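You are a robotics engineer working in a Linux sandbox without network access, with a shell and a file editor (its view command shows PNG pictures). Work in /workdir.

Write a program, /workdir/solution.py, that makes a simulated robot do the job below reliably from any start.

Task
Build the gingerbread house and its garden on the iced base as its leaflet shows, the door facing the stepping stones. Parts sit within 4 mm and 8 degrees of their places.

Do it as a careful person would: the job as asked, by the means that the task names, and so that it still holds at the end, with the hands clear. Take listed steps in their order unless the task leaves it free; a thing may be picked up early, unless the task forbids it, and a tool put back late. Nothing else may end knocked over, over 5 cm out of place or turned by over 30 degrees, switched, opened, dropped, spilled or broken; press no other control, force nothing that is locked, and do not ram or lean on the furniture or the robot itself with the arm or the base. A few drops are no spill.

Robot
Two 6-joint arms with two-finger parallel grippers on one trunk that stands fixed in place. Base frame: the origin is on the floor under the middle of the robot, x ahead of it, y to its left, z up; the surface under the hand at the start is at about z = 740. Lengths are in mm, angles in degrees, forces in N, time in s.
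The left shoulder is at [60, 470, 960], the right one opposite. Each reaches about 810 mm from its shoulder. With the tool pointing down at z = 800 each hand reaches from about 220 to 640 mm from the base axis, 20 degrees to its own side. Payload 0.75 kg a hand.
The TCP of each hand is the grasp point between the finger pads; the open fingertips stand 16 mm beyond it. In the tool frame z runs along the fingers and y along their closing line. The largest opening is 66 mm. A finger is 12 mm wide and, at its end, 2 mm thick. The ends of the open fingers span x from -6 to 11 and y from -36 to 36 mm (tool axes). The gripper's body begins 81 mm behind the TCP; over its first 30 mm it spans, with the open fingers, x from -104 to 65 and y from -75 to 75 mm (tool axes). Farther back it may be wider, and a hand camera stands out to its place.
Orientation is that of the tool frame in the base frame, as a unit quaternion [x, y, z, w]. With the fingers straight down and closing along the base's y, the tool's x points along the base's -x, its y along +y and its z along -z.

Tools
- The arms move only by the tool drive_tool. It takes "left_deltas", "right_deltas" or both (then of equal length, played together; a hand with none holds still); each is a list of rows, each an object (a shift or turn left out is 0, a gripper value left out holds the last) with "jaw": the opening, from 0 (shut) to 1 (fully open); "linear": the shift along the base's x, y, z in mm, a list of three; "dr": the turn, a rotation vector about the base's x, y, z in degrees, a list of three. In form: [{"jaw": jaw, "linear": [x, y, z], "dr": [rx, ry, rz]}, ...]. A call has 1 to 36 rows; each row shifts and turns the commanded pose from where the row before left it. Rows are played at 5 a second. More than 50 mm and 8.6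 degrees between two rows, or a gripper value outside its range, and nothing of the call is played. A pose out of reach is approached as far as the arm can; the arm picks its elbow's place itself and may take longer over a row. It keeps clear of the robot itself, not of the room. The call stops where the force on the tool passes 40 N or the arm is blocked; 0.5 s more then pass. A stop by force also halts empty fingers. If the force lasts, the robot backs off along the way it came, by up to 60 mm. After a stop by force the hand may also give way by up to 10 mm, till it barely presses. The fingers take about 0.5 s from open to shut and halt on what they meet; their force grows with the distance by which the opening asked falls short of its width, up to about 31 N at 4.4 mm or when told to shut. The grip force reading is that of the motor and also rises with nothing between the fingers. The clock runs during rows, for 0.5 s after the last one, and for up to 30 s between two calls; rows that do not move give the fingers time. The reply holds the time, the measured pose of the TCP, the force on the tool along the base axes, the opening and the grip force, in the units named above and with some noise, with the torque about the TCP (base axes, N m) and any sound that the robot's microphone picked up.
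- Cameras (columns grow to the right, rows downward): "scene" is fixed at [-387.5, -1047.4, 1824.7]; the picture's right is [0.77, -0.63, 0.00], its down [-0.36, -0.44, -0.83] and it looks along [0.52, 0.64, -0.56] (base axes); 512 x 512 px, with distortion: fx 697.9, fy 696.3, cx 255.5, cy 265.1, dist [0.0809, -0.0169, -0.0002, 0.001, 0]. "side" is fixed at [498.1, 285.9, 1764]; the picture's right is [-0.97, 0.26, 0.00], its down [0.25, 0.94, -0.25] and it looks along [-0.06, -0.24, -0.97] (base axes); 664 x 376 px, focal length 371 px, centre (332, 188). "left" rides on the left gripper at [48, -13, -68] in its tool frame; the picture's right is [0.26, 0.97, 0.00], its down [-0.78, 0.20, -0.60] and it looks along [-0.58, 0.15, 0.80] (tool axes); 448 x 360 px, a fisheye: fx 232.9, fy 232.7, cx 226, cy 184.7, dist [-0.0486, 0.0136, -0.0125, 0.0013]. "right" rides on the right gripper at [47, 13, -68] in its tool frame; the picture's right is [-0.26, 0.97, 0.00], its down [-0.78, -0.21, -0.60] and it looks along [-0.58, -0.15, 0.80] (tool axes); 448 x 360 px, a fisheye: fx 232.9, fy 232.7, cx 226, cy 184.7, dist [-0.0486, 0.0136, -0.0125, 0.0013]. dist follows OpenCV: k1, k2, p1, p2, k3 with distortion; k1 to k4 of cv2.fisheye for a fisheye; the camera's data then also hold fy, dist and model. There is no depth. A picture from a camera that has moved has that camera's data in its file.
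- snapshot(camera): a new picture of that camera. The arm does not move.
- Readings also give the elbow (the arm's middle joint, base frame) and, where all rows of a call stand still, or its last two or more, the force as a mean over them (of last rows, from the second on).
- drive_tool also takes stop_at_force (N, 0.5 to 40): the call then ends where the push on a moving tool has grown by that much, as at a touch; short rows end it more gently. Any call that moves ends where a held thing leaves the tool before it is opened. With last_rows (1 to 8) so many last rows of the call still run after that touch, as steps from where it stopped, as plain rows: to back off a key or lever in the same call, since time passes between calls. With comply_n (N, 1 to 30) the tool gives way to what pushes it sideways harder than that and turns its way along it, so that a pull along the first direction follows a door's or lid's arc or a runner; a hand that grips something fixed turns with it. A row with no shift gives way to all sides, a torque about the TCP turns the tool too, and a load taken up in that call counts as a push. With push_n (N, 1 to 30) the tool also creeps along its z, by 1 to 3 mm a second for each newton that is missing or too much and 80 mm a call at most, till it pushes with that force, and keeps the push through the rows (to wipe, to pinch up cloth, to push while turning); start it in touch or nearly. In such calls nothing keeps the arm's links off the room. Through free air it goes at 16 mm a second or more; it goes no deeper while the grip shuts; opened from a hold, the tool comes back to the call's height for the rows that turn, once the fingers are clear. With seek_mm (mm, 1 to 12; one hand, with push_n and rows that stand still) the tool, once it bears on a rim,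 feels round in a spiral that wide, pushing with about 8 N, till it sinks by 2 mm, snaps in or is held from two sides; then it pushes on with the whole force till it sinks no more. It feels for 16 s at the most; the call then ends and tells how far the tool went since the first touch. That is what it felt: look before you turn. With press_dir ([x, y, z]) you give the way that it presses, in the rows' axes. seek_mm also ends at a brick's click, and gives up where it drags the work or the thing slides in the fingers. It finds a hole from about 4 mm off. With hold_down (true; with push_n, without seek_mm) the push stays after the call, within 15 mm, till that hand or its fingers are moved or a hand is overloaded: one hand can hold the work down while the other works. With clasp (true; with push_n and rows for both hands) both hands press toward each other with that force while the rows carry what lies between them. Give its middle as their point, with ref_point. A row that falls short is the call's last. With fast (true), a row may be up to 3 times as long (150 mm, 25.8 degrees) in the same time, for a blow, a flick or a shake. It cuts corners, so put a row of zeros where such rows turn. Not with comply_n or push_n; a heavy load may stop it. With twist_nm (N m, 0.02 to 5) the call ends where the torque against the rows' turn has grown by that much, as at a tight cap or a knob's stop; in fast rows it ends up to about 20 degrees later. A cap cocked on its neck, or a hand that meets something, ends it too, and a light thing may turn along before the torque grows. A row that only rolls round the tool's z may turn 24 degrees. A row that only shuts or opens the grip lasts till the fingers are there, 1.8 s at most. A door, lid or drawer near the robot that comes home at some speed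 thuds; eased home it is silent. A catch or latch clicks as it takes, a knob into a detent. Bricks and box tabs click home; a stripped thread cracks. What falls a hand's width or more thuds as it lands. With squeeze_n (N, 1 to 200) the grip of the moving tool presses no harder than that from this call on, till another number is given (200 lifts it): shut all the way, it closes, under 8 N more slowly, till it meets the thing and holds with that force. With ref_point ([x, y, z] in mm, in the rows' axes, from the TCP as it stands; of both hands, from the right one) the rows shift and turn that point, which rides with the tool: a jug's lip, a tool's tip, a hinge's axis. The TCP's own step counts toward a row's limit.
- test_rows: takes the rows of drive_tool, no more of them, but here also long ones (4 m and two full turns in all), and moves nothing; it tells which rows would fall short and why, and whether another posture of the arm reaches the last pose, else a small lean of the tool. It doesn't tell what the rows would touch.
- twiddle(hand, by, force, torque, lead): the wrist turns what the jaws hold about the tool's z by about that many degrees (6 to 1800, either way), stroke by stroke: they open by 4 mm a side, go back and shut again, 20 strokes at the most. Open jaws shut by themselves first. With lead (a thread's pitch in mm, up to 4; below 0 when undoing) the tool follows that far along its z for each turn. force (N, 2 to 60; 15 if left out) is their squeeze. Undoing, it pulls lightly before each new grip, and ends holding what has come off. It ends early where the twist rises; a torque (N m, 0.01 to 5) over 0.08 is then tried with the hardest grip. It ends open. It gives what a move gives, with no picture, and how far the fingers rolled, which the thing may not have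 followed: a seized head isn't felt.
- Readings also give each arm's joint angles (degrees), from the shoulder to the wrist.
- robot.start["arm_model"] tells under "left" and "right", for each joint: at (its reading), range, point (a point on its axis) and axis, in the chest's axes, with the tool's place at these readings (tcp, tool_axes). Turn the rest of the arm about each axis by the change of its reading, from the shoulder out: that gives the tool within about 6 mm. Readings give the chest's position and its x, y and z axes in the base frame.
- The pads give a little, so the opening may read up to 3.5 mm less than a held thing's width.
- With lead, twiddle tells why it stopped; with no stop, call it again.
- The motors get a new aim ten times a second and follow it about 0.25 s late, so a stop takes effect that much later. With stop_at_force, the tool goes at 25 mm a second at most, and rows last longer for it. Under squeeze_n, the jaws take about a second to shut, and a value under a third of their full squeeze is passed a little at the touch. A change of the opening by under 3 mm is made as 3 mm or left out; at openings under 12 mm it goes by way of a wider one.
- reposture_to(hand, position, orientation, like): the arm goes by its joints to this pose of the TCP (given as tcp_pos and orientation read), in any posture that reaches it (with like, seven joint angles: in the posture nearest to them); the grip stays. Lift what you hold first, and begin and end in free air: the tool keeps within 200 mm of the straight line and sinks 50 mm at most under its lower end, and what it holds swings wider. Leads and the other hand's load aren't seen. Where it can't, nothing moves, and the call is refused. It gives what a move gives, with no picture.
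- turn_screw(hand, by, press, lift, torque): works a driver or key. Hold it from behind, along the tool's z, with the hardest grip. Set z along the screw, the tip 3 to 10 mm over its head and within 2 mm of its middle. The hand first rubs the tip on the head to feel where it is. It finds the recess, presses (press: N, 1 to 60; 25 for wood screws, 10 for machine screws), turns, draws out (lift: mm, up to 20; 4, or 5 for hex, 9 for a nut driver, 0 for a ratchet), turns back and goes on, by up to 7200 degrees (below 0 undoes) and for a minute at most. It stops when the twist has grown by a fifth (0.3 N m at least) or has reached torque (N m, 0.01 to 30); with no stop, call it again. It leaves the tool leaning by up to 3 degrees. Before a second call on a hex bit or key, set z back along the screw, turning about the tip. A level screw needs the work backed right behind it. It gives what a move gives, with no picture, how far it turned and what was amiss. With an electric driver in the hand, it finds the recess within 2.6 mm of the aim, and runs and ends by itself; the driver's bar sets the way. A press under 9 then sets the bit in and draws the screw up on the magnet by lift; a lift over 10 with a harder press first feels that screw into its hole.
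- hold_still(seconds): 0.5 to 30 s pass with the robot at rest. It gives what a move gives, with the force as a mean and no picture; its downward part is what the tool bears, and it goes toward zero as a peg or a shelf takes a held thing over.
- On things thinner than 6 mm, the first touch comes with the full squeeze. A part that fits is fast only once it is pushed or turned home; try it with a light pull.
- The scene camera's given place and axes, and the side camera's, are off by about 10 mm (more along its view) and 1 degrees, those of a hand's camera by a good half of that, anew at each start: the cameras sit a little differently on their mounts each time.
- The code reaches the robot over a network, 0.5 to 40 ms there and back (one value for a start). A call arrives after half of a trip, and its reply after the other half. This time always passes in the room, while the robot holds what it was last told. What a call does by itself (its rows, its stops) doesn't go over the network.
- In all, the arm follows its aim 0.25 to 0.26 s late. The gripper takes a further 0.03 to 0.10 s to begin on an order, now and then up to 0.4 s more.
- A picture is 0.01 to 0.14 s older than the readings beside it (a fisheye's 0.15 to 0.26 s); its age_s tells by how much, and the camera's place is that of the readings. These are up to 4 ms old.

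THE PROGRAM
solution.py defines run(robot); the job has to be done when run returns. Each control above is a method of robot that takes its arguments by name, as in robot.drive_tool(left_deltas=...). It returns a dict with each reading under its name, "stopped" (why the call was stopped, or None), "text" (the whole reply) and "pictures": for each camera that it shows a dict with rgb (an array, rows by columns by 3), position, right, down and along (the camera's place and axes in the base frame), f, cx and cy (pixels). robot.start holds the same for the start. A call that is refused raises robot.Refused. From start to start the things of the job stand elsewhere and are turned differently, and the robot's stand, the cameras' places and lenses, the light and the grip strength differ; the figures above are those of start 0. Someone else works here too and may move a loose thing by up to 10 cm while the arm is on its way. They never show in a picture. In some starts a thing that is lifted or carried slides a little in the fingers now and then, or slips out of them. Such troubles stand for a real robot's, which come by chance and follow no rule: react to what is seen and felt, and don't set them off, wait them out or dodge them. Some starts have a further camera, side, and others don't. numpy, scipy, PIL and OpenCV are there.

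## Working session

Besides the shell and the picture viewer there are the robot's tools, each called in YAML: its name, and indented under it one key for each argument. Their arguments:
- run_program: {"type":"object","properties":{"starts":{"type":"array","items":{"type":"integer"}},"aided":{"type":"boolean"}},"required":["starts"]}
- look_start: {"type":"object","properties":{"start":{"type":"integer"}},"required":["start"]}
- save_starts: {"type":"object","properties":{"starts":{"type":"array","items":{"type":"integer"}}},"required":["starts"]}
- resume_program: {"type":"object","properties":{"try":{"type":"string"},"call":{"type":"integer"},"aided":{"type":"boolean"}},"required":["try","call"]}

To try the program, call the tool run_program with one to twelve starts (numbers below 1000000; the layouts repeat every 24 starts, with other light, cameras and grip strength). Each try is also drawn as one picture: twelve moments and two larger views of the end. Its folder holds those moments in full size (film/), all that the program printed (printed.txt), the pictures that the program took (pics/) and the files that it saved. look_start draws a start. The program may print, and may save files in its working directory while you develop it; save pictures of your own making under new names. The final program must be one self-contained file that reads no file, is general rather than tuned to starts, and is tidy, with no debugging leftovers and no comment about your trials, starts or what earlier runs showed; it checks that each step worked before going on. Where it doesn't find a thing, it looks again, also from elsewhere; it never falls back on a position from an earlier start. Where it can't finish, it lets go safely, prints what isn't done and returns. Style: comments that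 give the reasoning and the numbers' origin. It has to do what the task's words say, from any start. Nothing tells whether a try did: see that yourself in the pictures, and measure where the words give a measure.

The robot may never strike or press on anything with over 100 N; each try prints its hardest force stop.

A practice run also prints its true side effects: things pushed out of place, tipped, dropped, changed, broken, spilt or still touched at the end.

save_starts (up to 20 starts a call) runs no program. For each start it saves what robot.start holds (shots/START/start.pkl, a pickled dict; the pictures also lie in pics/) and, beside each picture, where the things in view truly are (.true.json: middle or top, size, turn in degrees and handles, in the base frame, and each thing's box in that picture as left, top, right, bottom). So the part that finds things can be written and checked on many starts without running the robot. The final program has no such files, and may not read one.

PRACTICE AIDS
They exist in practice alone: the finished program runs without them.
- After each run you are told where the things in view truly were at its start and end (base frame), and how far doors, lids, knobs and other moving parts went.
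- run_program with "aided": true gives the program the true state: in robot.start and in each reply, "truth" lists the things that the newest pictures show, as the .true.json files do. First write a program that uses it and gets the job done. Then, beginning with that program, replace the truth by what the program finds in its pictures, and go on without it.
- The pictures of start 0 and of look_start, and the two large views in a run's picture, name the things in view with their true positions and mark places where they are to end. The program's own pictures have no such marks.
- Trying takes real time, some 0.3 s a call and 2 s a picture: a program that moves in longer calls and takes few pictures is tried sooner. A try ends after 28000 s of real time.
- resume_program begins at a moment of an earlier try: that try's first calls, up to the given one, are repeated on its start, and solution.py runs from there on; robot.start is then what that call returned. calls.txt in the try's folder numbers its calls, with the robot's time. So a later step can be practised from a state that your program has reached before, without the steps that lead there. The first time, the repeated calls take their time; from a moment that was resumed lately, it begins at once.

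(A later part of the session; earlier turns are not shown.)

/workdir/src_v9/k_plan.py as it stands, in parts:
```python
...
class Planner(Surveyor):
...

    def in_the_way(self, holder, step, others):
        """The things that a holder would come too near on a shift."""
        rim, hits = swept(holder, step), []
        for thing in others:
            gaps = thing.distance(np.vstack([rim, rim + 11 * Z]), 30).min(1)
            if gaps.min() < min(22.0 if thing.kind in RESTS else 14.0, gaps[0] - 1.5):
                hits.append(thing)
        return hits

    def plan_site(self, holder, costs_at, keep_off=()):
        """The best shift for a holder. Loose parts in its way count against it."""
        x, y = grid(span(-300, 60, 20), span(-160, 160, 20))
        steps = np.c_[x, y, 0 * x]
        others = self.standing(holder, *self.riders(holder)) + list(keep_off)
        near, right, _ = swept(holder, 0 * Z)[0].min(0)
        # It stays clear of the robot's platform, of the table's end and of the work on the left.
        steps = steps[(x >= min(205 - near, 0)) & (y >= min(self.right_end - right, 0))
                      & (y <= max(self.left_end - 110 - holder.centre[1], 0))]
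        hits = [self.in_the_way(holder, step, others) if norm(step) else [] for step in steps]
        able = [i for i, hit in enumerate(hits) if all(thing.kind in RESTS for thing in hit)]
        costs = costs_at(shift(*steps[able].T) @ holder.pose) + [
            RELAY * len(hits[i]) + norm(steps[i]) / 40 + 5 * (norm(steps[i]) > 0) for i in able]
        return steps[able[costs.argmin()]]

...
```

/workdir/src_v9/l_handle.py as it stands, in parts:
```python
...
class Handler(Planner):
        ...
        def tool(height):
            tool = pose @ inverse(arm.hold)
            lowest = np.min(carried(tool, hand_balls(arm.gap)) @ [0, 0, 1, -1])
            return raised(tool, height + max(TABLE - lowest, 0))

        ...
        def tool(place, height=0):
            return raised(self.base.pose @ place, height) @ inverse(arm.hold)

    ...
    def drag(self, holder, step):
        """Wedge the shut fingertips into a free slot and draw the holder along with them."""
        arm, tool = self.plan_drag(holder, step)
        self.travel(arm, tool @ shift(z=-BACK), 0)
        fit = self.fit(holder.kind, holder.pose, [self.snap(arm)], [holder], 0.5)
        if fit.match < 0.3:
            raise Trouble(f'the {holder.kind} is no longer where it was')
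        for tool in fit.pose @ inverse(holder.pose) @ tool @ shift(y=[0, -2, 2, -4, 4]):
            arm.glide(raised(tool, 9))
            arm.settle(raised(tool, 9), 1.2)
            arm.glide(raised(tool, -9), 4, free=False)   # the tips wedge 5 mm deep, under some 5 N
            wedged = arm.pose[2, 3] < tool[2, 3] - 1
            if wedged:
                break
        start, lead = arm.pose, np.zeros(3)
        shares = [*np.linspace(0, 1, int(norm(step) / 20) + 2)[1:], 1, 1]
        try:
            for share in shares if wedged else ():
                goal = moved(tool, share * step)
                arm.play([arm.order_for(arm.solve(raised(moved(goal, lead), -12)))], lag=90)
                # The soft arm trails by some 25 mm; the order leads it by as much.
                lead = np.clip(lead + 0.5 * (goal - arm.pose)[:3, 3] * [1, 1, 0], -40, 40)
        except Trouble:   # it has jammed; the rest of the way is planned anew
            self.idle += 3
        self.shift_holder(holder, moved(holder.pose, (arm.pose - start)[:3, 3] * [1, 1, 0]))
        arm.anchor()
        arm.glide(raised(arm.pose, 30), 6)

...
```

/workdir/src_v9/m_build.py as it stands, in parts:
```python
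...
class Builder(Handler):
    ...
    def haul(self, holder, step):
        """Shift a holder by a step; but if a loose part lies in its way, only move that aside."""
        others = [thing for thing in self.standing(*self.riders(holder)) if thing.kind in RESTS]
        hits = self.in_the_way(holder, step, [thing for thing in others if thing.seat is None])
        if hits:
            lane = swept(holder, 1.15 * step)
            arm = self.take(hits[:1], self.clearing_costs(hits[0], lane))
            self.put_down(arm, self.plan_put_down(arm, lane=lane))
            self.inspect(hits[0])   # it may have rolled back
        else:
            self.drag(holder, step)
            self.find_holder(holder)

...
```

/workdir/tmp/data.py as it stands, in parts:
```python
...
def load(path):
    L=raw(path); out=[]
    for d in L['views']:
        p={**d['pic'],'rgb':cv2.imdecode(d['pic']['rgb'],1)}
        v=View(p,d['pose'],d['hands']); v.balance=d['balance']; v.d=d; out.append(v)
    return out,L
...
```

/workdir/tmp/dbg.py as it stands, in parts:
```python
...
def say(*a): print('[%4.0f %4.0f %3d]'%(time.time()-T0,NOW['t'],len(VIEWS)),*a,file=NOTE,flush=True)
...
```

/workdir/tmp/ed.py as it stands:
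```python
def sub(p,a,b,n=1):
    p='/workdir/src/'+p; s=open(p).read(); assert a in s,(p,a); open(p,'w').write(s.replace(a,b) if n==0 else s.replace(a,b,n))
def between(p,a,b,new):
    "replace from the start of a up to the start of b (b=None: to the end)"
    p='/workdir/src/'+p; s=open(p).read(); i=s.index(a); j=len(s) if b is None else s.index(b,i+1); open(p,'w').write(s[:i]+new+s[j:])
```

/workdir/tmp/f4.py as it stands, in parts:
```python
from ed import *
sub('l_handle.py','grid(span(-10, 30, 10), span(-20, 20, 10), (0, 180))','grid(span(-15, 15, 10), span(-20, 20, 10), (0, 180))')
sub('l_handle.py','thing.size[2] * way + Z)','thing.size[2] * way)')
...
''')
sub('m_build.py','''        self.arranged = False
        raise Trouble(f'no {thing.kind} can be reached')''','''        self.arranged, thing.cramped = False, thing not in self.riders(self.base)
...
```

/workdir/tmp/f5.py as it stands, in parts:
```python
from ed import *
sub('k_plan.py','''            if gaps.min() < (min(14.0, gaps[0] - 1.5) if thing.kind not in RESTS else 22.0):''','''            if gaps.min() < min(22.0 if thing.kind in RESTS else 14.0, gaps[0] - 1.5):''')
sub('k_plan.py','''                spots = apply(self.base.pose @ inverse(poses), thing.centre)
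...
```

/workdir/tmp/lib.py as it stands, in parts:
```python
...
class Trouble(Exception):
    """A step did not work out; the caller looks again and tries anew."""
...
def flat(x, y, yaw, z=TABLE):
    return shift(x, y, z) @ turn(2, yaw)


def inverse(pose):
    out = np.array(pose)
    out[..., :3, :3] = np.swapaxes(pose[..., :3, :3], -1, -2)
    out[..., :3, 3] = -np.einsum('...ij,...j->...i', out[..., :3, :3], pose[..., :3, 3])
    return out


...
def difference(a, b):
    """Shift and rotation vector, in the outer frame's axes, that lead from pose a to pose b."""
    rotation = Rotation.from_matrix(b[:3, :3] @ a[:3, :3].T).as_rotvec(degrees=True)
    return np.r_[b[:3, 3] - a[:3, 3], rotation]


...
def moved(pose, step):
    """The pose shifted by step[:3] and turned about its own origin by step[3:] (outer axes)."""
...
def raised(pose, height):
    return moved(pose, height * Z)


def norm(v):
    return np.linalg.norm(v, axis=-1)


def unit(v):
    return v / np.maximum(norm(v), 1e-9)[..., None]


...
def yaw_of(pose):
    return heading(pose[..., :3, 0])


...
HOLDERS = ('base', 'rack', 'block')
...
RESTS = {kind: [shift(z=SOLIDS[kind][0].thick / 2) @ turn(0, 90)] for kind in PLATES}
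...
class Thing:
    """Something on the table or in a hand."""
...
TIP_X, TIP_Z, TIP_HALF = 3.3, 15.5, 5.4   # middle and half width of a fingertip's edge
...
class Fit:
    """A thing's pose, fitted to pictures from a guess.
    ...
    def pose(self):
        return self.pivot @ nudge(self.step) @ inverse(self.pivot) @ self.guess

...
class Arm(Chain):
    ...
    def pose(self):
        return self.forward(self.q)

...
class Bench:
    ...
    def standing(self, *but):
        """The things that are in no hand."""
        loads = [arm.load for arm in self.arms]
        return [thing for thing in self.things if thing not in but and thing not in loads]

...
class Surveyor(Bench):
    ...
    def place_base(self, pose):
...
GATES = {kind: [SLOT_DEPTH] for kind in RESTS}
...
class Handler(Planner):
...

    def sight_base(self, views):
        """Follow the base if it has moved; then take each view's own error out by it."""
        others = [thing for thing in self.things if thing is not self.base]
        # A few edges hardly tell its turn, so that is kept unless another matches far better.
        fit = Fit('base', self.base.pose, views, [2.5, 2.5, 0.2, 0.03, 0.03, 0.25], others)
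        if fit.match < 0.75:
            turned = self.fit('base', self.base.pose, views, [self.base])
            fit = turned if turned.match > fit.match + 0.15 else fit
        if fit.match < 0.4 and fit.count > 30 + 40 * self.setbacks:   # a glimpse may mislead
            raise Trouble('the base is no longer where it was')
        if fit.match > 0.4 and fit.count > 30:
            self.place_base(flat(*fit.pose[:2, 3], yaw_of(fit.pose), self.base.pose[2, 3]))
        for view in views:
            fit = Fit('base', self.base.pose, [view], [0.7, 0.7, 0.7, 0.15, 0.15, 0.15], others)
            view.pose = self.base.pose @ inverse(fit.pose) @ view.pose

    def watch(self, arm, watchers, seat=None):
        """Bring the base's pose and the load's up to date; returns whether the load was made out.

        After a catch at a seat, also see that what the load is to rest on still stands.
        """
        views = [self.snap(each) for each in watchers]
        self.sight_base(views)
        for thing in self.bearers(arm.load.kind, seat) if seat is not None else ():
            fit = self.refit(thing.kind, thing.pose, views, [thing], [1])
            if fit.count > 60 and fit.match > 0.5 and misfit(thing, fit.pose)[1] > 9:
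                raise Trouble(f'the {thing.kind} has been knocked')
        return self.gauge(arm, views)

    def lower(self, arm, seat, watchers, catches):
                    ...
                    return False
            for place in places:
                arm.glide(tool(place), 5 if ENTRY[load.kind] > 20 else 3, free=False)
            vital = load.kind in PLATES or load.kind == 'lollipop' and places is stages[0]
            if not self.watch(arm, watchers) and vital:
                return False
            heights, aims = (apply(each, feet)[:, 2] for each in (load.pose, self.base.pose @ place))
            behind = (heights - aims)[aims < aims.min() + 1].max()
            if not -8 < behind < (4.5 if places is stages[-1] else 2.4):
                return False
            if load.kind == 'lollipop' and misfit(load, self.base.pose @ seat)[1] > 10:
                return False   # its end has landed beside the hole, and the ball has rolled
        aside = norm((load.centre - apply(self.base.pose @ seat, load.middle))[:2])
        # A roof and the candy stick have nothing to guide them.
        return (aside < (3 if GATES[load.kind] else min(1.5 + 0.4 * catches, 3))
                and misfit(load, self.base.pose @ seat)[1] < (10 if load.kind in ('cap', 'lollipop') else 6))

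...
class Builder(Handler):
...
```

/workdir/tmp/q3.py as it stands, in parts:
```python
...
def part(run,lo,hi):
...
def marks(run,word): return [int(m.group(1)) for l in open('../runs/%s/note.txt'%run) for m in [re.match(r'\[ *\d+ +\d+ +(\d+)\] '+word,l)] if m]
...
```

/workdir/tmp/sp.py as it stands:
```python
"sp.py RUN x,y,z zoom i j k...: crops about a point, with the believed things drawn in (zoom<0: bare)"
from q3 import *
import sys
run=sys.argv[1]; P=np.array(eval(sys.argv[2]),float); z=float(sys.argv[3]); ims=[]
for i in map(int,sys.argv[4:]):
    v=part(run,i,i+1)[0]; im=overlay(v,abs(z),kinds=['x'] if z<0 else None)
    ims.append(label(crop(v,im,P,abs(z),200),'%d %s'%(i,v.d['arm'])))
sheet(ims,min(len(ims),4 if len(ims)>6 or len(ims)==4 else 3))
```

```bash
cd /workdir/tmp; python3 - <<'E'
from ed import *
sub('l_handle.py','''            wedged = arm.pose[2, 3] < tool[2, 3] - 1
''','''            wedged = (arm.pose - tool)[2, 3] < TIP_HALF * abs(tool[2, 0]) - 1   # by the lower corner
''')
sub('l_handle.py','''        shares = [*np.linspace(0, 1, int(norm(step) / 20) + 2)[1:], 1, 1]
''','''        shares = [*np.linspace(0, 1, int(norm(step) / 20) + 2)[1:], 1, 1]
        # Pulling lifts the soft arm. Pushing bears it down, and more of that would jam the holder.
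        depth = 12 - 7 * max(unit(step) @ unit((start[:3, 3] - arm.shoulder) * [1, 1, 0]), 0)
''')
sub('l_handle.py',"raised(moved(goal, lead), -12)))], lag=90)","raised(moved(goal, lead), -depth)))], lag=90)")
sub('k_plan.py','''    def in_the_way(self, holder, step, others):
''','''    def neighbours(self, holder):
        """What else stands or lies on the bare table."""
        riders = [self.riders(thing) for thing in self.things if thing.kind in HOLDERS]
        return self.standing(holder, *sum(riders, []))

    def in_the_way(self, holder, step, others):
''')
sub('k_plan.py',"others = self.standing(holder, *self.riders(holder)) + list(keep_off)","others = self.neighbours(holder) + list(keep_off)")
sub('m_build.py','''        others = [thing for thing in self.standing(*self.riders(holder)) if thing.kind in RESTS]
        hits = self.in_the_way(holder, step, [thing for thing in others if thing.seat is None])
''','''        others = [thing for thing in self.neighbours(holder) if thing.kind in RESTS]
        hits = self.in_the_way(holder, step, others)
''')
E
grep -n "lower pointed" ../runs/038_start157/note.txt | head -20 | cut -c1-60 | tr '\n' ' '; echo; awk '/lower pointed/{c++} c>=1&&c<=5' ../runs/038_start157/note.txt | sed -E 's/^\[ *[0-9]+ +([0-9]+) +([0-9]+)\]/\1 v\2/; s/ +/ /g; s/\[ /[/g; s/ \]/]/g; s/\.( |\])/\1/g' | cut -c1-150 | tail -52
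```

```text
270:[2952 1511 244] lower pointed tree left tilt 20 slack 19 286:[3045 1540 252] lower pointed tree left tilt 21 slack 21 302:[3150 1570 260] lower pointed tree left tilt 21 slack 20 318:[3250 1601 268] lower pointed tree left tilt 21 slack 20 326:[3292 1617 272] lower pointed tree left tilt 22 slack 20 342:[3407 1648 280] lower pointed tree left tilt 21 slack 18 358:[3501 1679 288] lower pointed tree left tilt 20 slack 19 374:[3604 1708 296] lower pointed tree left tilt 19 slack 18 382:[3652 1726 300] lower pointed tree left tilt 20 slack 18 398:[3759 1756 308] lower pointed tree left tilt 19 slack 18 414:[3852 1787 316] lower pointed tree left tilt 19 slack 18 422:[3895 1802 320] lower pointed tree left tilt 20 slack 18 467:[4501 2039 351] lower pointed tree left tilt 19 slack 18 496:[4864 2183 375] lower pointed tree left tilt 20 slack 20 519:[5063 2263 390] lower pointed tree left tilt 21 slack 29 
1549 v254 sight_base m0.81 n62 [-1.3 -0.6 -0.4] | m0.44 n32 [0.3 -0.9 1.4] | m1.00 n47 [-0 -0 -0.6]
1549 v254 gauge v2 try0 m0.57 n137 [-1.1 1 0.3 0.5 0.7 0.8] AT [0.9 3.3 53 0.3 0.8 0.3]
1551 v254 aim [0.2 0.3 44.6] err [1.2 -0.4 -0 0 -0.1 -0.1]
1554 v254 aim [0.2 0.3 25] err [0.2 -0 0.5 0 0 -0]
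1555 v256 sight_base m0.57 n89 [-1.5 -0.3 -0.4] | m0.64 n39 [0.4 -1.5 0.9] | m1.00 n44 [-1 -0.2 -0.7]
1555 v256 gauge v2 try0 m0.58 n112 [1.3 0.8 0.2 0.4 0.6 0.3] AT [-1 -1.5 26 0.4 0.6 0.5]
1558 v256 aim [0.2 0.3 17.8] err [0.9 0 -0.4 0.2 -0 0.2]
1560 v256 aim [0.2 0.3 -2] err [-1.1 0.4 1.5 -0 0.2 -0]
1562 v258 sight_base m0.65 n68 [1.8 -0.7 -0.2] | m0.67 n35 [-0 -2.7 0.2] | m0.92 n42 [-1 -0.4 -0.6]
1562 v258 gauge v2 try0 m0.42 n93 [1.7 0.6 -3.5 -0.5 0.5 -0.3] AT [-0.6 0.5 4.1 1.3 0.9 0.1]
1570 v260 sight_base m0.73 n65 [1.7 0.7 -0.3] | m0.77 n34 [0.7 -2.8 0.3] | m1.00 n47 [-0 -0.1 -0.6]
1570 v260 gauge v2 try1 m0.52 n140 [-2.4 0 3.7 0.4 -1.7 1.5] 
1570 v260 lower pointed tree left tilt 21 slack 20
1573 v260 aim [-0.5 -0 70] err [0.9 0.3 -0.9 0.2 -0.1 0.3]
1575 v260 aim [-0.5 -0 61] err [1.3 0.7 0.1 -0 -0.1 -0.3]
1578 v260 aim [-0.5 -0 54] err [0.9 0.2 -1.8 0 -0.2 -0.2]
1580 v262 sight_base m0.70 n79 [-0.9 -0.1 -0.4] | m0.61 n33 [0.5 -0.9 1.5] | m1.00 n44 [-0.9 -0.2 -0.7]
1580 v262 gauge v2 try0 m0.51 n135 [-0.1 0.9 -0.3 0.5 1.5 0.2] AT [-0.2 -0.5 53 0.2 1.3 1.2]
1583 v262 aim [-0.5 -0 44.5] err [0.6 -0.6 0.7 0.2 -0.1 0]
1586 v262 aim [-0.5 -0 25] err [0.8 0.5 -2.1 0.1 -0.1 -0]
1587 v264 sight_base m0.55 n86 [-1 1.3 -0.3] | m0.61 n40 [0.4 -1.4 0.9] | m1.00 n43 [-1.1 -0.1 -0.8]
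1587 v264 gauge v2 try0 m0.55 n115 [0.6 0.8 0.1 0.4 -0.4 0.3] AT [-0.3 -0 23 0.2 -0.5 -0.2]
1590 v264 aim [-0.5 -0 15.2] err [0.1 0.9 -2.3 0.3 -0.1 -0.1]
1592 v264 aim [-0.5 -0 -2] err [-1.4 0.6 2 0.1 0.3 -0.1]
1593 v266 sight_base m0.63 n69 [1.7 -0.6 -0.1] | m0.63 n38 [1.9 -2.3 -0] | m1.00 n45 [-0 -0.3 -0.5]
1593 v266 gauge v2 try0 m0.50 n92 [1.6 -1.2 -2.9 -0.2 1 -0.1] AT [-1.9 0.6 3.5 0.8 1.3 -0]
1601 v268 sight_base m0.72 n82 [-1.3 0.1 -0.3] | m0.85 n33 [-0 -2.9 0.2] | m1.00 n44 [-0.9 -0.3 -0.7]
1601 v268 gauge v2 try1 m0.58 n140 [-1.7 0.9 2.7 0.5 -1.8 1.1] 
1601 v268 lower pointed tree left tilt 21 slack 20
1603 v268 aim [0.5 -0.4 70] err [0.6 1.4 -0.1 0.1 -0 -0]
1605 v268 aim [0.5 -0.4 61] err [1.2 -0.6 -0.7 -0 0 0.1]
1610 v268 aim [0.5 -0.4 54] err [-1 -0.4 0.9 0.2 0.3 0]
1611 v270 sight_base m0.75 n69 [1 0.4 -0.3] | m0.52 n33 [-0.1 -1 1.8] | m1.00 n47 [-0.1 -0.1 -0.6]
1611 v270 gauge v2 try0 m0.55 n137 [-0.8 1.2 -1.8 -0.2 0.7 0.1] AT [0.6 0.8 56.9 1.3 1 0.7]
1617 v272 sight_base m0.70 n81 [-1.1 -0.4 -0.3] | m0.84 n33 [-0.1 -2.4 0.3] | m1.00 n44 [-1 -0.3 -0.7]
1617 v272 gauge v2 try0 m0.57 n138 [0.1 1.1 2.2 0.6 -0.7 1.2] 
1617 v272 lower pointed tree left tilt 22 slack 20
1619 v272 aim [-0.1 0.7 70] err [-0.2 -0.4 1.3 0.2 0.2 -0]
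1621 v272 aim [-0.1 0.7 61] err [-0.1 -1 -0.6 0.1 -0.1 0.1]
1623 v272 aim [-0.1 0.7 54] err [-1.5 0.5 0.9 -0.1 0.1 0]
1624 v274 sight_base m0.71 n67 [0.9 0.4 -0.2] | m0.60 n31 [0.7 -2.8 0.4] | m1.00 n47 [-0.1 -0.1 -0.5]
1624 v274 gauge v2 try0 m0.41 n137 [0.8 0.2 -2 -0.3 -0.2 0.1] AT [-1.6 1.6 56.2 0.4 0.2 -0.2]
1628 v274 aim [-0.1 0.7 48.1] err [-0.3 1.5 -0.5 0 -0.3 -0.3]
1630 v274 aim [-0.1 0.7 25] err [-0.7 -1.2 -0.2 -0 -0.1 0.2]
1632 v276 sight_base m0.58 n86 [-1.5 0.8 -0.4] | m0.62 n38 [0.4 -1.6 0.9] | m0.97 n44 [-1 -0.2 -0.7]
1632 v276 gauge v2 try0 m0.51 n109 [0.2 0.2 -0.7 -0.3 0.6 0.4] AT [-0.7 -1.5 25 0.5 0.6 0.6]
1636 v276 aim [-0.1 0.7 16.7] err [0.7 0.6 -1.5 -0.1 -0.2 -0.1]
1638 v276 aim [-0.1 0.7 -2] err [-1.1 -0.9 3.7 -0 0.1 0]
1640 v278 sight_base m0.62 n70 [1.7 -1.2 -0.1] | m0.63 n37 [1.7 -2.9 0] | m0.99 n45 [-0.1 -0.3 -0.5]
1640 v278 gauge v2 try0 m0.45 n89 [1.9 -1.2 -1.1 -0.4 1 0.1] AT [-2.2 -0.2 3.7 0.1 1.1 0.3]
1648 v280 sight_base m0.71 n78 [-1.3 0.2 -0.3] | m0.85 n33 [-0.1 -2.7 0.2] | m1.00 n43 [-1.1 -0.4 -0.7]
1648 v280 gauge v2 try1 m0.57 n138 [-2.4 0.9 2.6 0.4 -1.6 1.4] 
```

```bash
cd /workdir/tmp; awk '/lower fence/{c++} c>=1' ../runs/038_start162/note.txt | grep -v "aim" | sed -E 's/^\[ *[0-9]+ +([0-9]+) +([0-9]+)\]/\1 v\2/; s/ +/ /g; s/\[ /[/g; s/ \]/]/g; s/\.( |\])/\1/g' | grep -v "verify SEATED" | grep -E "lower|AT|TROUBLE|pick|hand_over|follow|UNS" | cut -c1-130 | head -70
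```

```text
1955 v304 lower fence right tilt 0 slack 16
1963 v306 gauge v2 try0 m0.71 n88 [-0.4 0.1 0.3 0.3 1.5 1.2] AT [0.4 1.3 12.1 1.5 -7.7 -0.5]
1967 v308 lower fence right tilt 10 slack 21
1975 v310 gauge v2 try0 m0.47 n102 [1.5 0.2 1.3 -0 0.8 1.3] AT [1.6 0.1 8 0.4 -15.1 1.5]
1983 v312 gauge v2 try0 m0.59 n107 [-1.2 0.4 0.3 0.4 3.7 0.6] AT [-2.1 -0.6 7.7 -0.6 3.7 -1.2]
1988 v314 lower fence right tilt 4 slack 13
1998 v316 gauge v2 try0 m0.64 n94 [-1.5 0.3 -0.4 0.4 -0.7 0.9] AT [0.9 0.1 10.9 1.3 -10 -0.2]
2004 v318 gauge v2 try0 m0.65 n98 [-0.6 0.3 0.7 0.3 1.2 0.9] AT [-0.7 -1.2 7.5 -0.2 1 0]
2009 v320 lower fence right tilt 1 slack 17
2019 v322 gauge v2 try1 m0.61 n100 [0.7 0.2 3.4 0.6 1.6 0.7] AT [1.4 -1 6.9 0.1 -8.3 -0.8]
2025 v324 gauge v2 try0 m0.56 n101 [-0.9 0.7 -0.8 0.6 0.4 0.3] AT [-1.1 -0.4 7.6 -0.1 0.3 0.4]
2030 v326 lower fence right tilt 1 slack 16
2039 v328 gauge v2 try0 m0.60 n95 [2.2 0.1 1.2 0.4 -0.5 0.8] AT [-0.2 -0.2 8.1 1 -9.9 -0.2]
2045 v330 gauge v2 try0 m0.64 n94 [-1.6 0.1 0.6 0.3 1.3 0.9] AT [-1.3 0.1 6.6 0 1.3 0]
2049 v332 gauge v2 try0 m0.57 n103 [1.1 0.2 -0.4 0.2 -1.1 0.8] AT [1.6 -1.1 5.2 -0.5 -1.7 0.1]
2055 v334 lower fence right tilt 2 slack 17
2064 v336 gauge v2 try0 m0.69 n94 [0 0.3 0.8 -0.2 1 1.4] AT [1 -0 9.3 1.2 -8.2 -0.4]
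2070 v338 gauge v2 try0 m0.61 n104 [-0.4 0.2 0.5 0.2 -0.8 1] AT [-1.4 -0.8 6.1 -0.6 -0.8 0.2]
2074 v340 gauge v2 try1 m0.58 n73 [2 0.5 -0.9 -0.1 -5.7 -0.4] AT [0.1 -1.2 -2 0.1 -5.3 1.2]
2105 v344 pick False fence [236 95 765] right tilt 10 gap 31.7 slack 20
2148 v348 pick True fence [235 96 784] right tilt 10 gap 5.0 slack 12
2164 v351 sight_base TROUBLE the base is no longer where it was [('sight_base', 2440)]
2211 v359 follow base [521 -174 749]m0.68 n502 [-0.9 -0.2 0.1 -0 0 -0.4]
2211 v359 follow rack [358 99 749]m0.77 n1530 [-1.7 2.3 0.3 0 0.1 -0.8]
2211 v359 follow block [445 -444 750]m0.03 n719 [3 -1.4 0 0 0 -0.5]
2313 v375 lower fence right tilt 8 slack 40
2321 v377 gauge v2 try0 m0.68 n79 [1.3 0.1 2.2 0 0 -0.3] AT [2.5 5.7 6.9 0.5 -9.1 0.7]
2327 v379 gauge v2 try0 m0.66 n86 [-1.2 0.9 -2.3 -0.1 -0.2 0.2] AT [-0.7 -0.8 8.4 0.7 -0 -0.7]
2332 v381 lower fence right tilt 10 slack 40
2340 v383 gauge v2 try0 m0.60 n84 [0.6 0.8 2.2 -0.3 -0.1 -0.4] AT [3.8 6.7 7.5 0.8 -9.4 0.7]
2346 v385 gauge v2 try0 m0.70 n84 [-0.4 0.9 0.2 -0.6 -0.3 -0.3] AT [0.8 6.2 5.8 1 -0.3 -0.2]
2350 v387 gauge v2 try0 m0.75 n77 [-0.3 1 0.1 -0.6 0.3 -0.9] AT [0.9 6 0.6 1.2 0.6 0.6]
2355 v389 lower fence right tilt 10 slack 40
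2363 v391 gauge v2 try1 m0.68 n86 [0.5 1 2.1 -0.3 0.3 -0.4] AT [3.2 6.5 7.5 0.6 -8.9 0.4]
2369 v393 gauge v2 try0 m0.70 n84 [0.3 -0.5 -0.4 -0.1 -0.3 -1] AT [0.3 3.8 7.1 0.3 -0.2 0.4]
2374 v395 gauge v2 try0 m0.67 n89 [-1.1 0.6 -0.1 -0.3 -0.4 -0.4] AT [1.8 8.6 5.9 1 0.1 -0.7]
2378 v397 lower fence right tilt 10 slack 40
2386 v399 gauge v2 try0 m0.69 n118 [0.3 0.6 -2.6 0.3 0.3 0.8] AT [-1.1 -7.7 12.9 -2 -8.9 -2.3]
2391 v401 lower fence right tilt 2 slack 37
2402 v403 gauge v2 try0 m0.73 n85 [0.4 -0.5 2.1 -0 0.9 -0.5] AT [1.5 6.5 6.9 1.4 -8.1 0.7]
2408 v405 gauge v2 try0 m0.70 n83 [-0.7 1.4 0.5 -0.7 -0.7 -0.3] AT [1.8 7.6 5.4 1 -0.6 -0.6]
2413 v407 gauge v2 try0 m0.71 n75 [0.5 0.1 -0.6 -0.1 0.2 -0.6] AT [0.1 4.7 2.3 0.6 0.5 0.4]
2418 v409 lower fence right tilt 10 slack 40
2425 v411 gauge v2 try0 m0.68 n81 [1.1 0.7 2.4 -0.6 0.1 -0.3] AT [3.4 7.4 6.2 0.9 -9.1 0.9]
2432 v413 gauge v2 try0 m0.71 n83 [-1.2 1.3 0.1 -0.6 0.5 -0.2] AT [1.5 6.7 6.2 0.7 0.7 -0]
2436 v415 gauge v2 try0 m0.74 n74 [0.9 -0.2 -0.3 0 0.3 -0.9] AT [1.1 4.4 0.8 0.4 0.6 0.9]
2441 v417 lower fence right tilt 10 slack 40
2449 v419 sight_base TROUBLE the base is no longer where it was [('sight_base', 2440)]
2500 v427 follow base [522 -174 749]m0.55 n568 [-0.2 -1.2 0.2 0 0 0.1]
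2500 v427 follow rack [358 99 749]m0.84 n1882 [0.1 -0.3 -1.3 -0 -0 -0.7]
2500 v427 follow block [445 -444 750]m0.05 n648 [1.3 1.8 -0 0 0 -0.6]
2601 v440 hand_over [261 134 868]
2638 v442 hand_over [278 55 890]
2655 v445 lower fence right tilt 0 slack 36
2664 v447 gauge v2 try0 m0.54 n112 [0.1 -1.5 0.2 0.3 -1 -0.7] AT [-1.8 -0.4 11.8 -0.2 7.9 -0.1]
2671 v449 lower fence right tilt 9 slack 39
2681 v451 gauge v2 try0 m0.49 n102 [0 -2 0.3 0.2 0.4 -0.1] AT [-2.2 0.5 8.5 0 9.6 -0.4]
2688 v453 gauge v2 try0 m0.46 n92 [-1.1 -0.4 -0.6 -0.9 1.3 -1.4] AT [1.4 1.5 5.5 1 1.4 1.2]
2694 v455 gauge v2 try0 m0.57 n57 [-0.3 -0.8 0.4 -0.6 1.1 0.2] AT [-0 1.3 -0.1 -0.1 1 -1.6]
2737 v461 pick True fence [233 160 783] right tilt 21 gap 5.0 slack 6
2754 v464 lower fence right tilt 20 slack 36
2764 v466 gauge v2 try0 m0.71 n97 [-0.6 0 0.4 0 1.1 0.2] AT [1.7 2.6 10.3 0.3 -8.1 0.4]
2771 v468 gauge v2 try0 m0.74 n95 [0.7 -1.3 -0.6 0.1 -0.2 -0.3] AT [-1.1 1.7 6.7 0.6 -0.3 0.4]
2775 v470 gauge v2 try0 m0.68 n70 [0 -1.5 -0.4 -0.2 -0.1 -0.7] AT [0.2 2.4 -0.8 0.9 -0.1 0.4]
```

```bash
cd /workdir/tmp; sed -E 's/^\[ *[0-9]+ +([0-9]+) +([0-9]+)\]/\1 v\2/; s/ +/ /g; s/\[ /[/g; s/ \]/]/g; s/\.( |\])/\1/g' ../runs/038_start162/note.txt | awk '$1>=2148 && $1<=2356' | grep -v "verify SEATED" | cut -c1-150; python3 sp.py 038_start162 440,-200,765 2.2 383 384 385 386
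```

```text
2148 v348 gauge v1 try0 m0.60 n24 [-1.5 0.4 2.7 0.1 -1.3 0.5] 
2148 v348 pick True fence [235 96 784] right tilt 10 gap 5.0 slack 12
2154 v349 gauge v1 try1 m0.69 n43 [-0.8 0.6 3.8 0.6 3 0.4] 
2164 v351 sight_base TROUBLE the base is no longer where it was [('sight_base', 2440)]
2211 v359 follow base [521 -174 749]m0.68 n502 [-0.9 -0.2 0.1 -0 0 -0.4]
2211 v359 follow rack [358 99 749]m0.77 n1530 [-1.7 2.3 0.3 0 0.1 -0.8]
2211 v359 follow block [445 -444 750]m0.03 n719 [3 -1.4 0 0 0 -0.5]
2253 v366 sight_base m0.86 n78 [-2.2 -1.8 -0.3] | m0.92 n74 [0.5 0.7 -0.7]
2263 v368 sight_base m0.76 n132 [0.9 2.6 -0.1] | m0.76 n134 [0.4 -0 -0.5]
2275 v370 sight_base m0.87 n52 [1.8 1.3 0] | m0.89 n70 [-0.1 -0.1 0.1]
2284 v371 sight_base m0.67 n96 [1.1 1.3 0.2] | m0.69 n93 [-0.4 0.2 0.5]
2288 v372 sight_base m0.65 n91 [-0.4 -0.3 0.2] | m0.71 n92 [-0.6 0.4 0.6]
2288 v372 review done
2288 v372 take_stock missing []
2297 v373 gauge v1 try1 m0.75 n46 [-0.2 0.7 4.8 0.1 0.3 0.5] 
2313 v375 sight_base m0.40 n81 [0.4 -0.4 -0.1] | m0.75 n40 [0 0 -0.1] | m0.91 n43 [-1.4 -0.5 -2]
2313 v375 gauge v2 try0 m0.69 n117 [0.6 0.9 -2.3 0.4 -1.5 0.5] 
2313 v375 lower fence right tilt 8 slack 40
2316 v375 aim [2.2 0 25] err [0.5 -0.6 -0.3 -0.3 0.1 -0.1]
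2318 v375 aim [2.2 0 16] err [-0.3 -0.7 -1.2 -0.3 -0.1 -0.2]
2320 v375 aim [2.2 0 9] err [-0.5 0.3 0.1 0.1 0.1 -0.1]
2321 v377 sight_base m0.34 n66 [-0.6 5.2 -0.1] | m0.15 n25 [0.7 0.6 -0.3] | m0.88 n42 [0 0.1 -0.4]
2321 v377 gauge v2 try0 m0.68 n79 [1.3 0.1 2.2 0 0 -0.3] AT [2.5 5.7 6.9 0.5 -9.1 0.7]
2323 v377 aim [-2.3 0 9] err [2.7 4.1 -0.5 0.3 0.1 -0.4]
2326 v377 aim [-2 0 5] err [2 4.6 1.3 0.7 0.1 -0.1]
2327 v379 sight_base m0.49 n55 [6.2 -2.1 0] | m0.79 n33 [-0 0 0] | m0.96 n43 [-1.3 -0.6 -2.2]
2327 v379 gauge v2 try0 m0.66 n86 [-1.2 0.9 -2.3 -0.1 -0.2 0.2] AT [-0.7 -0.8 8.4 0.7 -0 -0.7]
2332 v381 sight_base m0.42 n76 [-0.1 -0.2 0] | m0.77 n39 [0 0 0.1] | m0.93 n46 [-1.3 -0.5 -2.3]
2332 v381 gauge v2 try0 m0.71 n110 [-0.1 1 0.3 0.4 0.2 0.5] 
2332 v381 lower fence right tilt 10 slack 40
2334 v381 aim [1.9 -0.3 25] err [0.8 0.2 0 0.1 0 -0.1]
2336 v381 aim [1.9 -0.3 16] err [0.5 -0.7 -0.7 -0.1 -0.1 -0]
2338 v381 aim [1.9 -0.3 9] err [0.5 -0.1 0.6 0 -0.1 -0.1]
2340 v383 sight_base m0.34 n70 [-0.9 5.4 -0.2] | m0.13 n29 [0.1 0.8 -0] | m0.91 n43 [-0.1 0.1 -0.5]
2340 v383 gauge v2 try0 m0.60 n84 [0.6 0.8 2.2 -0.3 -0.1 -0.4] AT [3.8 6.7 7.5 0.8 -9.4 0.7]
2343 v383 aim [-2.6 -0.3 9] err [3 5.1 -0.2 0.5 0.1 -0.6]
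2345 v383 aim [-2.2 -0.3 5] err [2.4 6 1 0.7 0 -0]
2346 v385 sight_base m0.53 n74 [-0.5 -0.1 -0.2] | m0.14 n27 [0.5 0.3 -0.1] | m0.84 n43 [-0.1 0.1 -0.4]
2346 v385 gauge v2 try0 m0.70 n84 [-0.4 0.9 0.2 -0.6 -0.3 -0.3] AT [0.8 6.2 5.8 1 -0.3 -0.2]
2349 v385 aim [-0.2 -0.3 -2] err [1.1 6.3 2.6 1.1 0.3 0.1]
2350 v387 sight_base m0.55 n75 [0.3 -0.2 -0.4] | m0.15 n30 [0.2 0.4 -0.3] | m0.84 n45 [-0.2 0 -0.5]
2350 v387 gauge v2 try0 m0.75 n77 [-0.3 1 0.1 -0.6 0.3 -0.9] AT [0.9 6 0.6 1.2 0.6 0.6]
2355 v389 sight_base m0.54 n67 [6.4 -2.1 0] | m0.77 n45 [0 0 0.1] | m0.92 n46 [-1.1 -0.6 -2.4]
2355 v389 gauge v2 try0 m0.71 n117 [0.1 1.1 -2.3 0.1 -0.3 -0] 
2355 v389 lower fence right tilt 10 slack 40
```

View /workdir/tmp/a.png

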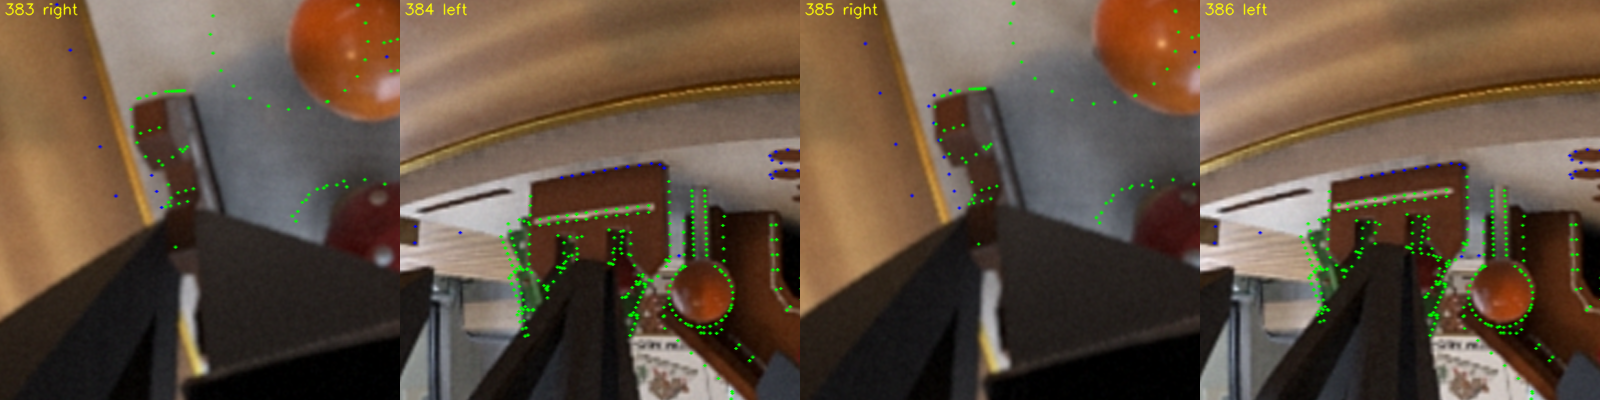

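```bash
cd /workdir/tmp; sed -n '/^class Fit/,/^def find_stick/p' ../src/e_vision.py; cat ed.py
```

```text
class Fit:
    """A thing's pose, fitted to pictures from a guess.

    `spread` tells how far off the guess may be, as six deviations along and about the axes of
    `pivot`. The result has `pose`, `count` (edge samples in sight), `share` (of them that lie
    on a fitting edge), `match` (how well that bears the pose out) and `information` (what the
    pictures tell of the six values).
    """

    def __init__(self, kind, guess, views, spread, others=(), pivot=None, edges=None):
        self.thing, self.guess, self.views, self.others = Thing(kind, guess), guess, views, others
        self.pivot, self.edges = guess if pivot is None else pivot, edges or EDGES[kind]
        self.spread, self.step = np.array(spread, float), np.zeros(6)
        self.information = np.zeros((6, 6))
        self.sights = [view.for_kind(kind, others) for view in views]
        self.search()
        for reach in (3.0, 2.0, 1.5):
            self.refine(reach)
        self.thing.pose = self.pose

    @property
    def pose(self):
        return self.pivot @ nudge(self.step) @ inverse(self.pivot) @ self.guess

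    @property
    def evidence(self):
        """A third of the samples find some edge by chance; what counts is how many more do."""
        return (self.match - 0.35) * self.count

    def traces(self):
        self.thing.pose = self.pose
        pivot = self.pivot @ shift(*self.step[:3])
        traces = [Trace(view, colour, edges, self.thing, pivot, self.others)
                  for view in self.sights for colour, edges in self.edges.items()]
        return [trace for trace in traces if len(trace.pixels)]

    def search(self):
        """Try many steps, then ever closer ones around the best, on ever sharper pictures."""
        random = np.random.default_rng(0)
        for blur, shares in ((3.0, (1.0, 0.45, 0.25)), (1.2, (0.2, 0.1, 0.05))):
            traces, best = self.traces(), np.zeros((1, 6))
            count = sum(len(trace.pixels) for trace in traces)
            if not count:
                return
            slopes = [trace.view.slope(trace.colour, blur) for trace in traces]
            for share in shares:
                size = 1200 if share == 1 else 300
                steps = np.vstack([best, best[random.integers(len(best), size=size)]
                                   + random.normal(size=(size, 6)) * self.spread * share])
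                score = sum(t.agreement(steps, slope) for t, slope in zip(traces, slopes)) / count
                score -= 0.003 * (((self.step + steps) / self.spread) ** 2).sum(1)
                best = steps[np.argsort(-score)[:12]]
            self.step = self.step + best[0]

    def refine(self, reach):
        traces = self.traces()
        colours = np.array([trace.colour for trace in traces for _ in trace.pixels])
        self.count, self.share, self.match = len(colours), 0.0, 0.0
        if self.count < 8:
            return
        offsets, sure = np.hstack([trace.offsets(reach) for trace in traces])
        rates = np.hstack([(trace.motion * trace.out).sum(-1) for trace in traces]).T
        prior, change = np.diag(self.spread ** -2), np.zeros(6)
        for _ in range(6):
            # Errors of neighbouring samples go together, so each counts as if good to 0.6 px.
            weights = sure / (1 + ((offsets - rates @ change) / (0.35 * reach)) ** 2) / 0.6 ** 2
            self.information = rates.T @ (rates * weights[:, None])
            change = np.linalg.solve(self.information + prior,
                                     rates.T @ (weights * offsets) - prior @ self.step)
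        self.step = self.step + change
        hits = np.minimum(2 * sure, 1) * (np.abs(offsets - rates @ change) < 1.0)
        self.match = self.share = hits.mean()
        if self.thing.kind == 'lollipop':   # its ball fits any pose: the stick has to show as well
            self.match = min(hits[colours == colour].sum() / max((colours == colour).sum(), 20)
                             for colour in self.edges)


def stick_scores(view, balls, ways, things):
    """How well a view shows a stick that runs from each ball that way: as a pale band with an edge
    on either side, which stops at the stick's end or where it enters the icing.
    """
    length = np.minimum((balls[:, 2:] - TABLE - BASE_TOP) / np.maximum(-ways[:, 2:], 0.01), BALL)
    ticks = np.hstack([14 + (length - 16) * np.linspace(0, 1, 19), length + span(3, 9, 2)])
    points = balls[:, None] + ticks[..., None] * ways[:, None]
    middle, sideways = view.project(points), unit(np.cross(ways[:, None], points - view.eye))
    out = view.project(points + STICK_RADIUS * sideways) - middle
    logs, product = np.log(cv2.GaussianBlur(view.rgb, (0, 0), 0.6) + 20), 1.0
    for side in (out, -out):
        outer, inner = (sample(logs, middle + side + k * unit(side)) for k in (0.6, -0.6))
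        product = product * norm(outer - inner) / (norm(outer - inner) + 0.15)
    pale = np.minimum(2 * sample(view.likeness('paper'), middle), 1)
    band = np.sqrt(product) * pale - 0.12   # that much comes of the grain alone
    abreast = norm(np.cross(ways, unit(balls - view.eye)))[:, None]   # else it hides behind its ball
    seen = view.frames(points) & (ticks * abreast > BALL_RADIUS + 1)
    seen &= in_sight(view.eye, points[0], np.zeros((0, 4)), things)   # the first is the likeliest
    return (band * seen) @ np.r_[np.ones(19), np.full(4, -1.5)] / 19


def find_stick(views, pose, things):
def sub(p,a,b,n=1):
    p='/workdir/src/'+p; s=open(p).read(); assert a in s,(p,a); open(p,'w').write(s.replace(a,b) if n==0 else s.replace(a,b,n))
def between(p,a,b,new):
    "replace from the start of a up to the start of b (b=None: to the end)"
    p='/workdir/src/'+p; s=open(p).read(); i=s.index(a); j=len(s) if b is None else s.index(b,i+1); open(p,'w').write(s[:i]+new+s[j:])
```

```bash
cd /workdir/tmp; cp lib.py lib_old.py; python3 - <<'E'
from ed import *
between('l_handle.py','    def sight_base(self, views):','    def watch(','''    def sight_base(self, views):
        """Follow the base if it has moved; then take each view's own error out by it."""
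        others, poses = [thing for thing in self.things if thing is not self.base], [self.base.pose]

        def share(fits):
            return np.average([0] + [fit.match for fit in fits], 0, [1] + [fit.count for fit in fits])

        # A few edges hardly tell its turn, so that is kept unless another matches far better.
        fit = Fit('base', self.base.pose, views, [2.5, 2.5, 0.2, 0.03, 0.03, 0.25], others)
        if fit.match < 0.75:
            turned = self.fit('base', self.base.pose, views, [self.base])
            fit = turned if turned.match > fit.match + 0.15 else fit
        if fit.match > 0.4 and fit.count > 30:
            pose = flat(*fit.pose[:2, 3], yaw_of(fit.pose), self.base.pose[2, 3])
            # In a long step one edge may have been taken for another: it has to prove better.
            poses = [pose] + poses * bool(norm(difference(self.base.pose, pose)) > 2.5)
        fits = max(([Fit('base', pose, [view], [0.7, 0.7, 0.7, 0.15, 0.15, 0.15], others)
                     for view in views] for pose in poses), key=share)
        # The more often it turns out to have stayed, the less a mere glimpse counts.
        if fit.match < 0.4 and share(fits) < 0.55 and fit.count > 30 + 40 * self.setbacks:
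            raise Trouble('the base is no longer where it was')
        for view, each in zip(views, fits):
            self.place_base(each.guess)
            view.pose = each.guess @ inverse(each.pose) @ view.pose

''')
sub('l_handle.py','''            if not -8 < behind < (4.5 if places is stages[-1] else 2.4):
                return False
''','''            # Well past its last gate a part drops home by itself, whatever the pictures say.
            last = max(4.5, min(GATES[load.kind], default=0) / 3) + 0.2 * catches
            if not -8 < behind < (last if places is stages[-1] else 2.4):
                return False
''')
sub('l_handle.py',"return (aside < (3 if GATES[load.kind] else min(1.5 + 0.4 * catches, 3))","return (aside < (3 + 0.2 * catches if GATES[load.kind] else min(1.5 + 0.4 * catches, 3))")
E
cd ..; python3 build.py; cd tmp; cat > r3.py <<'E'
import sys,copy
from q3 import *
import lib_old as O
def things(M,d):
    b=M.Builder.__new__(M.Builder); b.things=[]; b.setbacks=0; b.base=None
    for kind,p,seated,held in d['things']:
        t=M.Thing(kind,p); b.things.append(t)
        if kind=='base': b.base=t
    return b
for run in sys.argv[1:]:
    E=marks(run,r' *gauge v2')+marks(run,'sight_base TROUBLE'); V=part(run,0,9999); out=[]; n=0
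    for e in sorted(E)[::1]:
        vs=V[e-2:e]; res=[]
        for M in (O,S):
            b=things(M,vs[1].d); p0=b.base.pose; ws=[copy.copy(v) for v in vs]
            try: b.sight_base(ws); res.append('%.1f'%norm(difference(p0,b.base.pose)))
            except M.Trouble: res.append('T')
        n+=1
        if res[0]!=res[1] or res[1]=='T' or float(res[1])>3: out.append('%d:%s>%s'%(e,*res))
    print(run,n,' '.join(out),flush=True)
E
(timeout 550 python3 r3.py 038_start162 038_start156 > r3a.txt &) ; timeout 550 python3 r3.py 038_start157 038_start160 ; sleep 5; cat r3a.txt
```

```text
038_start157 139 244:3.1>0.0 343:4.2>0.0 351:4.9>4.9 355:T>0.0
038_start160 71 
038_start162 123 201:3.1>0.0 351:T>0.0 377:6.3>0.0 379:6.5>6.5 383:7.0>0.0 389:6.7>6.7 391:6.6>0.0 397:2.8>0.0 399:6.7>6.7 403:6.6>0.0 409:6.3>6.3 411:6.6>0.0 417:6.9>6.9 419:T>0.0 445:2.5>0.0 464:3.9>0.0
```

```bash
cd /workdir/tmp; cat r3a.txt; sed -E 's/^\[ *[0-9]+ +([0-9]+) +([0-9]+)\]/\1 v\2/; s/ +/ /g; s/\[ /[/g; s/ \]/]/g; s/\.( |\])/\1/g' ../runs/038_start161/note.txt | awk '/lower roof/{c++} c>=1' | cut -c1-150 | head -48; sed -n '/^def agreements/,$p' ../src/e_vision.py
```

```text
038_start162 123 201:3.1>0.0 351:T>0.0 377:6.3>0.0 379:6.5>6.5 383:7.0>0.0 389:6.7>6.7 391:6.6>0.0 397:2.8>0.0 399:6.7>6.7 403:6.6>0.0 409:6.3>6.3 411:6.6>0.0 417:6.9>6.9 419:T>0.0 445:2.5>0.0 464:3.9>0.0
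683 v107 lower roof right tilt 24 slack 34
686 v107 aim [-9 -0 10.7] err [0.6 -0.3 -1 0.1 -0.1 -0]
688 v107 aim [-3.2 -0 3.8] err [0.1 -0.8 -0.9 -0.1 0 -0]
690 v107 aim [1.3 -0 -1.5] err [0.3 1 1.5 0 -0 -0]
691 v109 gauge v2 try0 m0.53 n206 [0.3 0.1 -0.3 -1.1 -1.3 -0.2] AT [1 1.3 0.8 1.8 -0.8 0.7]
700 v111 verify SEATED roof [386 -4 834]m0.83 n272 [0.7 -1.9 -0.3 -0.4 -0.1 -0.9]
705 v112 inspect roof [659 -207 757]m0.96 n232 [-0.3 -1 0.8 0.1 -0 -0.1]
712 v113 pregrasp m0.67 n82 [1.7 -0.5 0.8 0.5 0.6 0.1]
723 v113 closed 17.4/19 force 6.0 [-0.3 -0.1 -0 0.2 0.2 0.3]
726 v114 gauge v1 try0 m0.50 n30 [0.2 -0.5 0.7 -1.4 1.3 -2.1] 
726 v114 pick True roof [660 -209 775] right tilt 53 gap 17.4 slack 13
737 v115 gauge v1 try0 m0.62 n29 [-0.6 -0 0.9 0.8 -0.9 1.2] 
751 v117 sight_base m0.85 n206 [0.6 -0 0.1] | m0.61 n51 [-0.1 -0.3 0.1] | m0.91 n158 [-0 0.1 0.2]
751 v117 gauge v2 try0 m0.66 n242 [4 -0.4 -0.4 -0.6 0.2 2.1] 
751 v117 lower roof right tilt 18 slack 16
753 v117 aim [-9 0 10.7] err [0 -0.9 -1.4 0.1 0.3 0]
754 v117 aim [-3.2 0 3.8] err [1.4 0.2 -1.6 0.1 0.2 -0]
756 v117 aim [1.3 0 -1.5] err [-0.6 -0 2.4 -0 -0.2 0]
758 v119 gauge v2 try0 m0.68 n241 [0.2 0.3 0.4 -0.1 -0.6 -0.3] AT [1.1 0 0.5 -0.3 -0.7 0.2]
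786 v124 verify UNSEATED roof [412 87 829]m0.19 n470 [-0.1 -0.1 -0.2 0.4 0.1 -0.2]
838 v134 follow base [359 1 749]m0.93 n771 [-0.3 1.3 -0 0 -0 -0.1]
838 v134 follow rack [514 314 747]m0.87 n770 [0.7 -2 -0.2 0 -0 -0.2]
838 v134 follow block [420 -247 749]m0.68 n1443 [-0.2 -0.7 -0.3 0 0 -0.1]
860 v138 verify SEATED roof [386 -4 834]m0.81 n523 [0.2 -1.6 -0 -0.1 0.3 -0.8]
868 v139 verify SEATED door gable [352 38 803]m0.54 n237 [0 -0.7 0.2 -0.2 0.2 0.3]
877 v140 sight_base TROUBLE the base is no longer where it was [('sight_base', 2440)]
882 v141 sight_base TROUBLE the base is no longer where it was [('sight_base', 2440)]
885 v142 sight_base TROUBLE the base is no longer where it was [('sight_base', 2440)]
885 v142 verify SEATED window gable [431 27 803]m0.22 n128 [5.3 0.4 0.7 0.5 -0.4 -0.2]
901 v144 sight_base m0.73 n95 [-0.4 -0.7 0.1] | m0.67 n104 [-0.1 0.1 0.2]
908 v145 verify SEATED wall [398 75 779]m0.25 n168 [0 -0 0 -0.1 -0 -0.1]
920 v146 verify SEATED wall [385 -8 779]m0.45 n84 [-0.2 -0.4 -0.6 -3.8 -0.9 0.5]
920 v146 review done
920 v146 take_stock missing ['roof']
920 v146 step TROUBLE no roof can be found [('step', 2877), ('build_in', 2855)]
986 v156 follow base [358 3 749]m0.89 n603 [0.5 -0.4 -0.4 -0 -0 -0.2]
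986 v156 follow rack [514 314 747]m0.94 n725 [0.3 -2.3 0.4 0 0 -0.1]
986 v156 follow block [420 -247 749]m0.73 n952 [-0.1 -0.7 -0.4 -0 0 -0.3]
1007 v160 sight_base m0.91 n698 [0.2 0.4 -0] | m0.99 n149 [0.1 -0.6 -0.3] | m0.53 n103 [0.1 0.6 0.3] | m0.95 n200 [-0.3 0.5 -0.2] | m1.00 n247 [-0 -0.
1007 v160 verify SEATED roof [386 -4 834]m0.85 n438 [0.3 -1.8 0.2 -0 -0.1 -1]
1014 v161 verify SEATED door gable [352 39 803]m0.63 n178 [0.2 -0.5 0.5 -0.2 0 0.2]
1022 v162 sight_base m0.46 n102 [-0.3 -0.3 0.1] | m0.46 n104 [-0.1 0.1 0.2]
1026 v163 sight_base m0.44 n102 [0.2 -0.4 0] | m0.43 n103 [-0 0 0.1]
1031 v164 sight_base m0.53 n91 [-0 0.3 -0.1] | m0.53 n90 [-0 -0 -0.2]
1031 v164 verify SEATED window gable [431 27 803]m0.23 n165 [1.9 2.8 1.3 1.2 0.9 3.3]
1054 v167 verify SEATED wall [398 75 779]m0.21 n163 [-1 -3.5 1 2.6 0.3 2.7]
1064 v168 verify SEATED wall [385 -8 779]m0.43 n66 [-0.3 0.1 -0.4 -3.6 -0.6 1]
1064 v168 review done
def agreements(kind, poses, views, blur):
    """For poses that are turned much alike: how many edge samples the views bear out."""
    scores, middle = np.zeros(len(poses)), poses[len(poses) // 2]
    for view in views:
        for colour in set(EDGES[kind]) - set(FICKLE):
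            points, out, _ = showing(EDGES[kind][colour], apply(inverse(middle), view.eye))
            spots = apply(poses, points)
            seen = view.frames(spots)
            if seen.any():
                pixels = view.project(spots)
                out = unit(view.project(apply(poses, points + 0.1 * out)) - pixels)
                scores -= (seen * (sample(view.slope(colour, blur), pixels) * out).sum(-1)).sum(1)
    return scores
```

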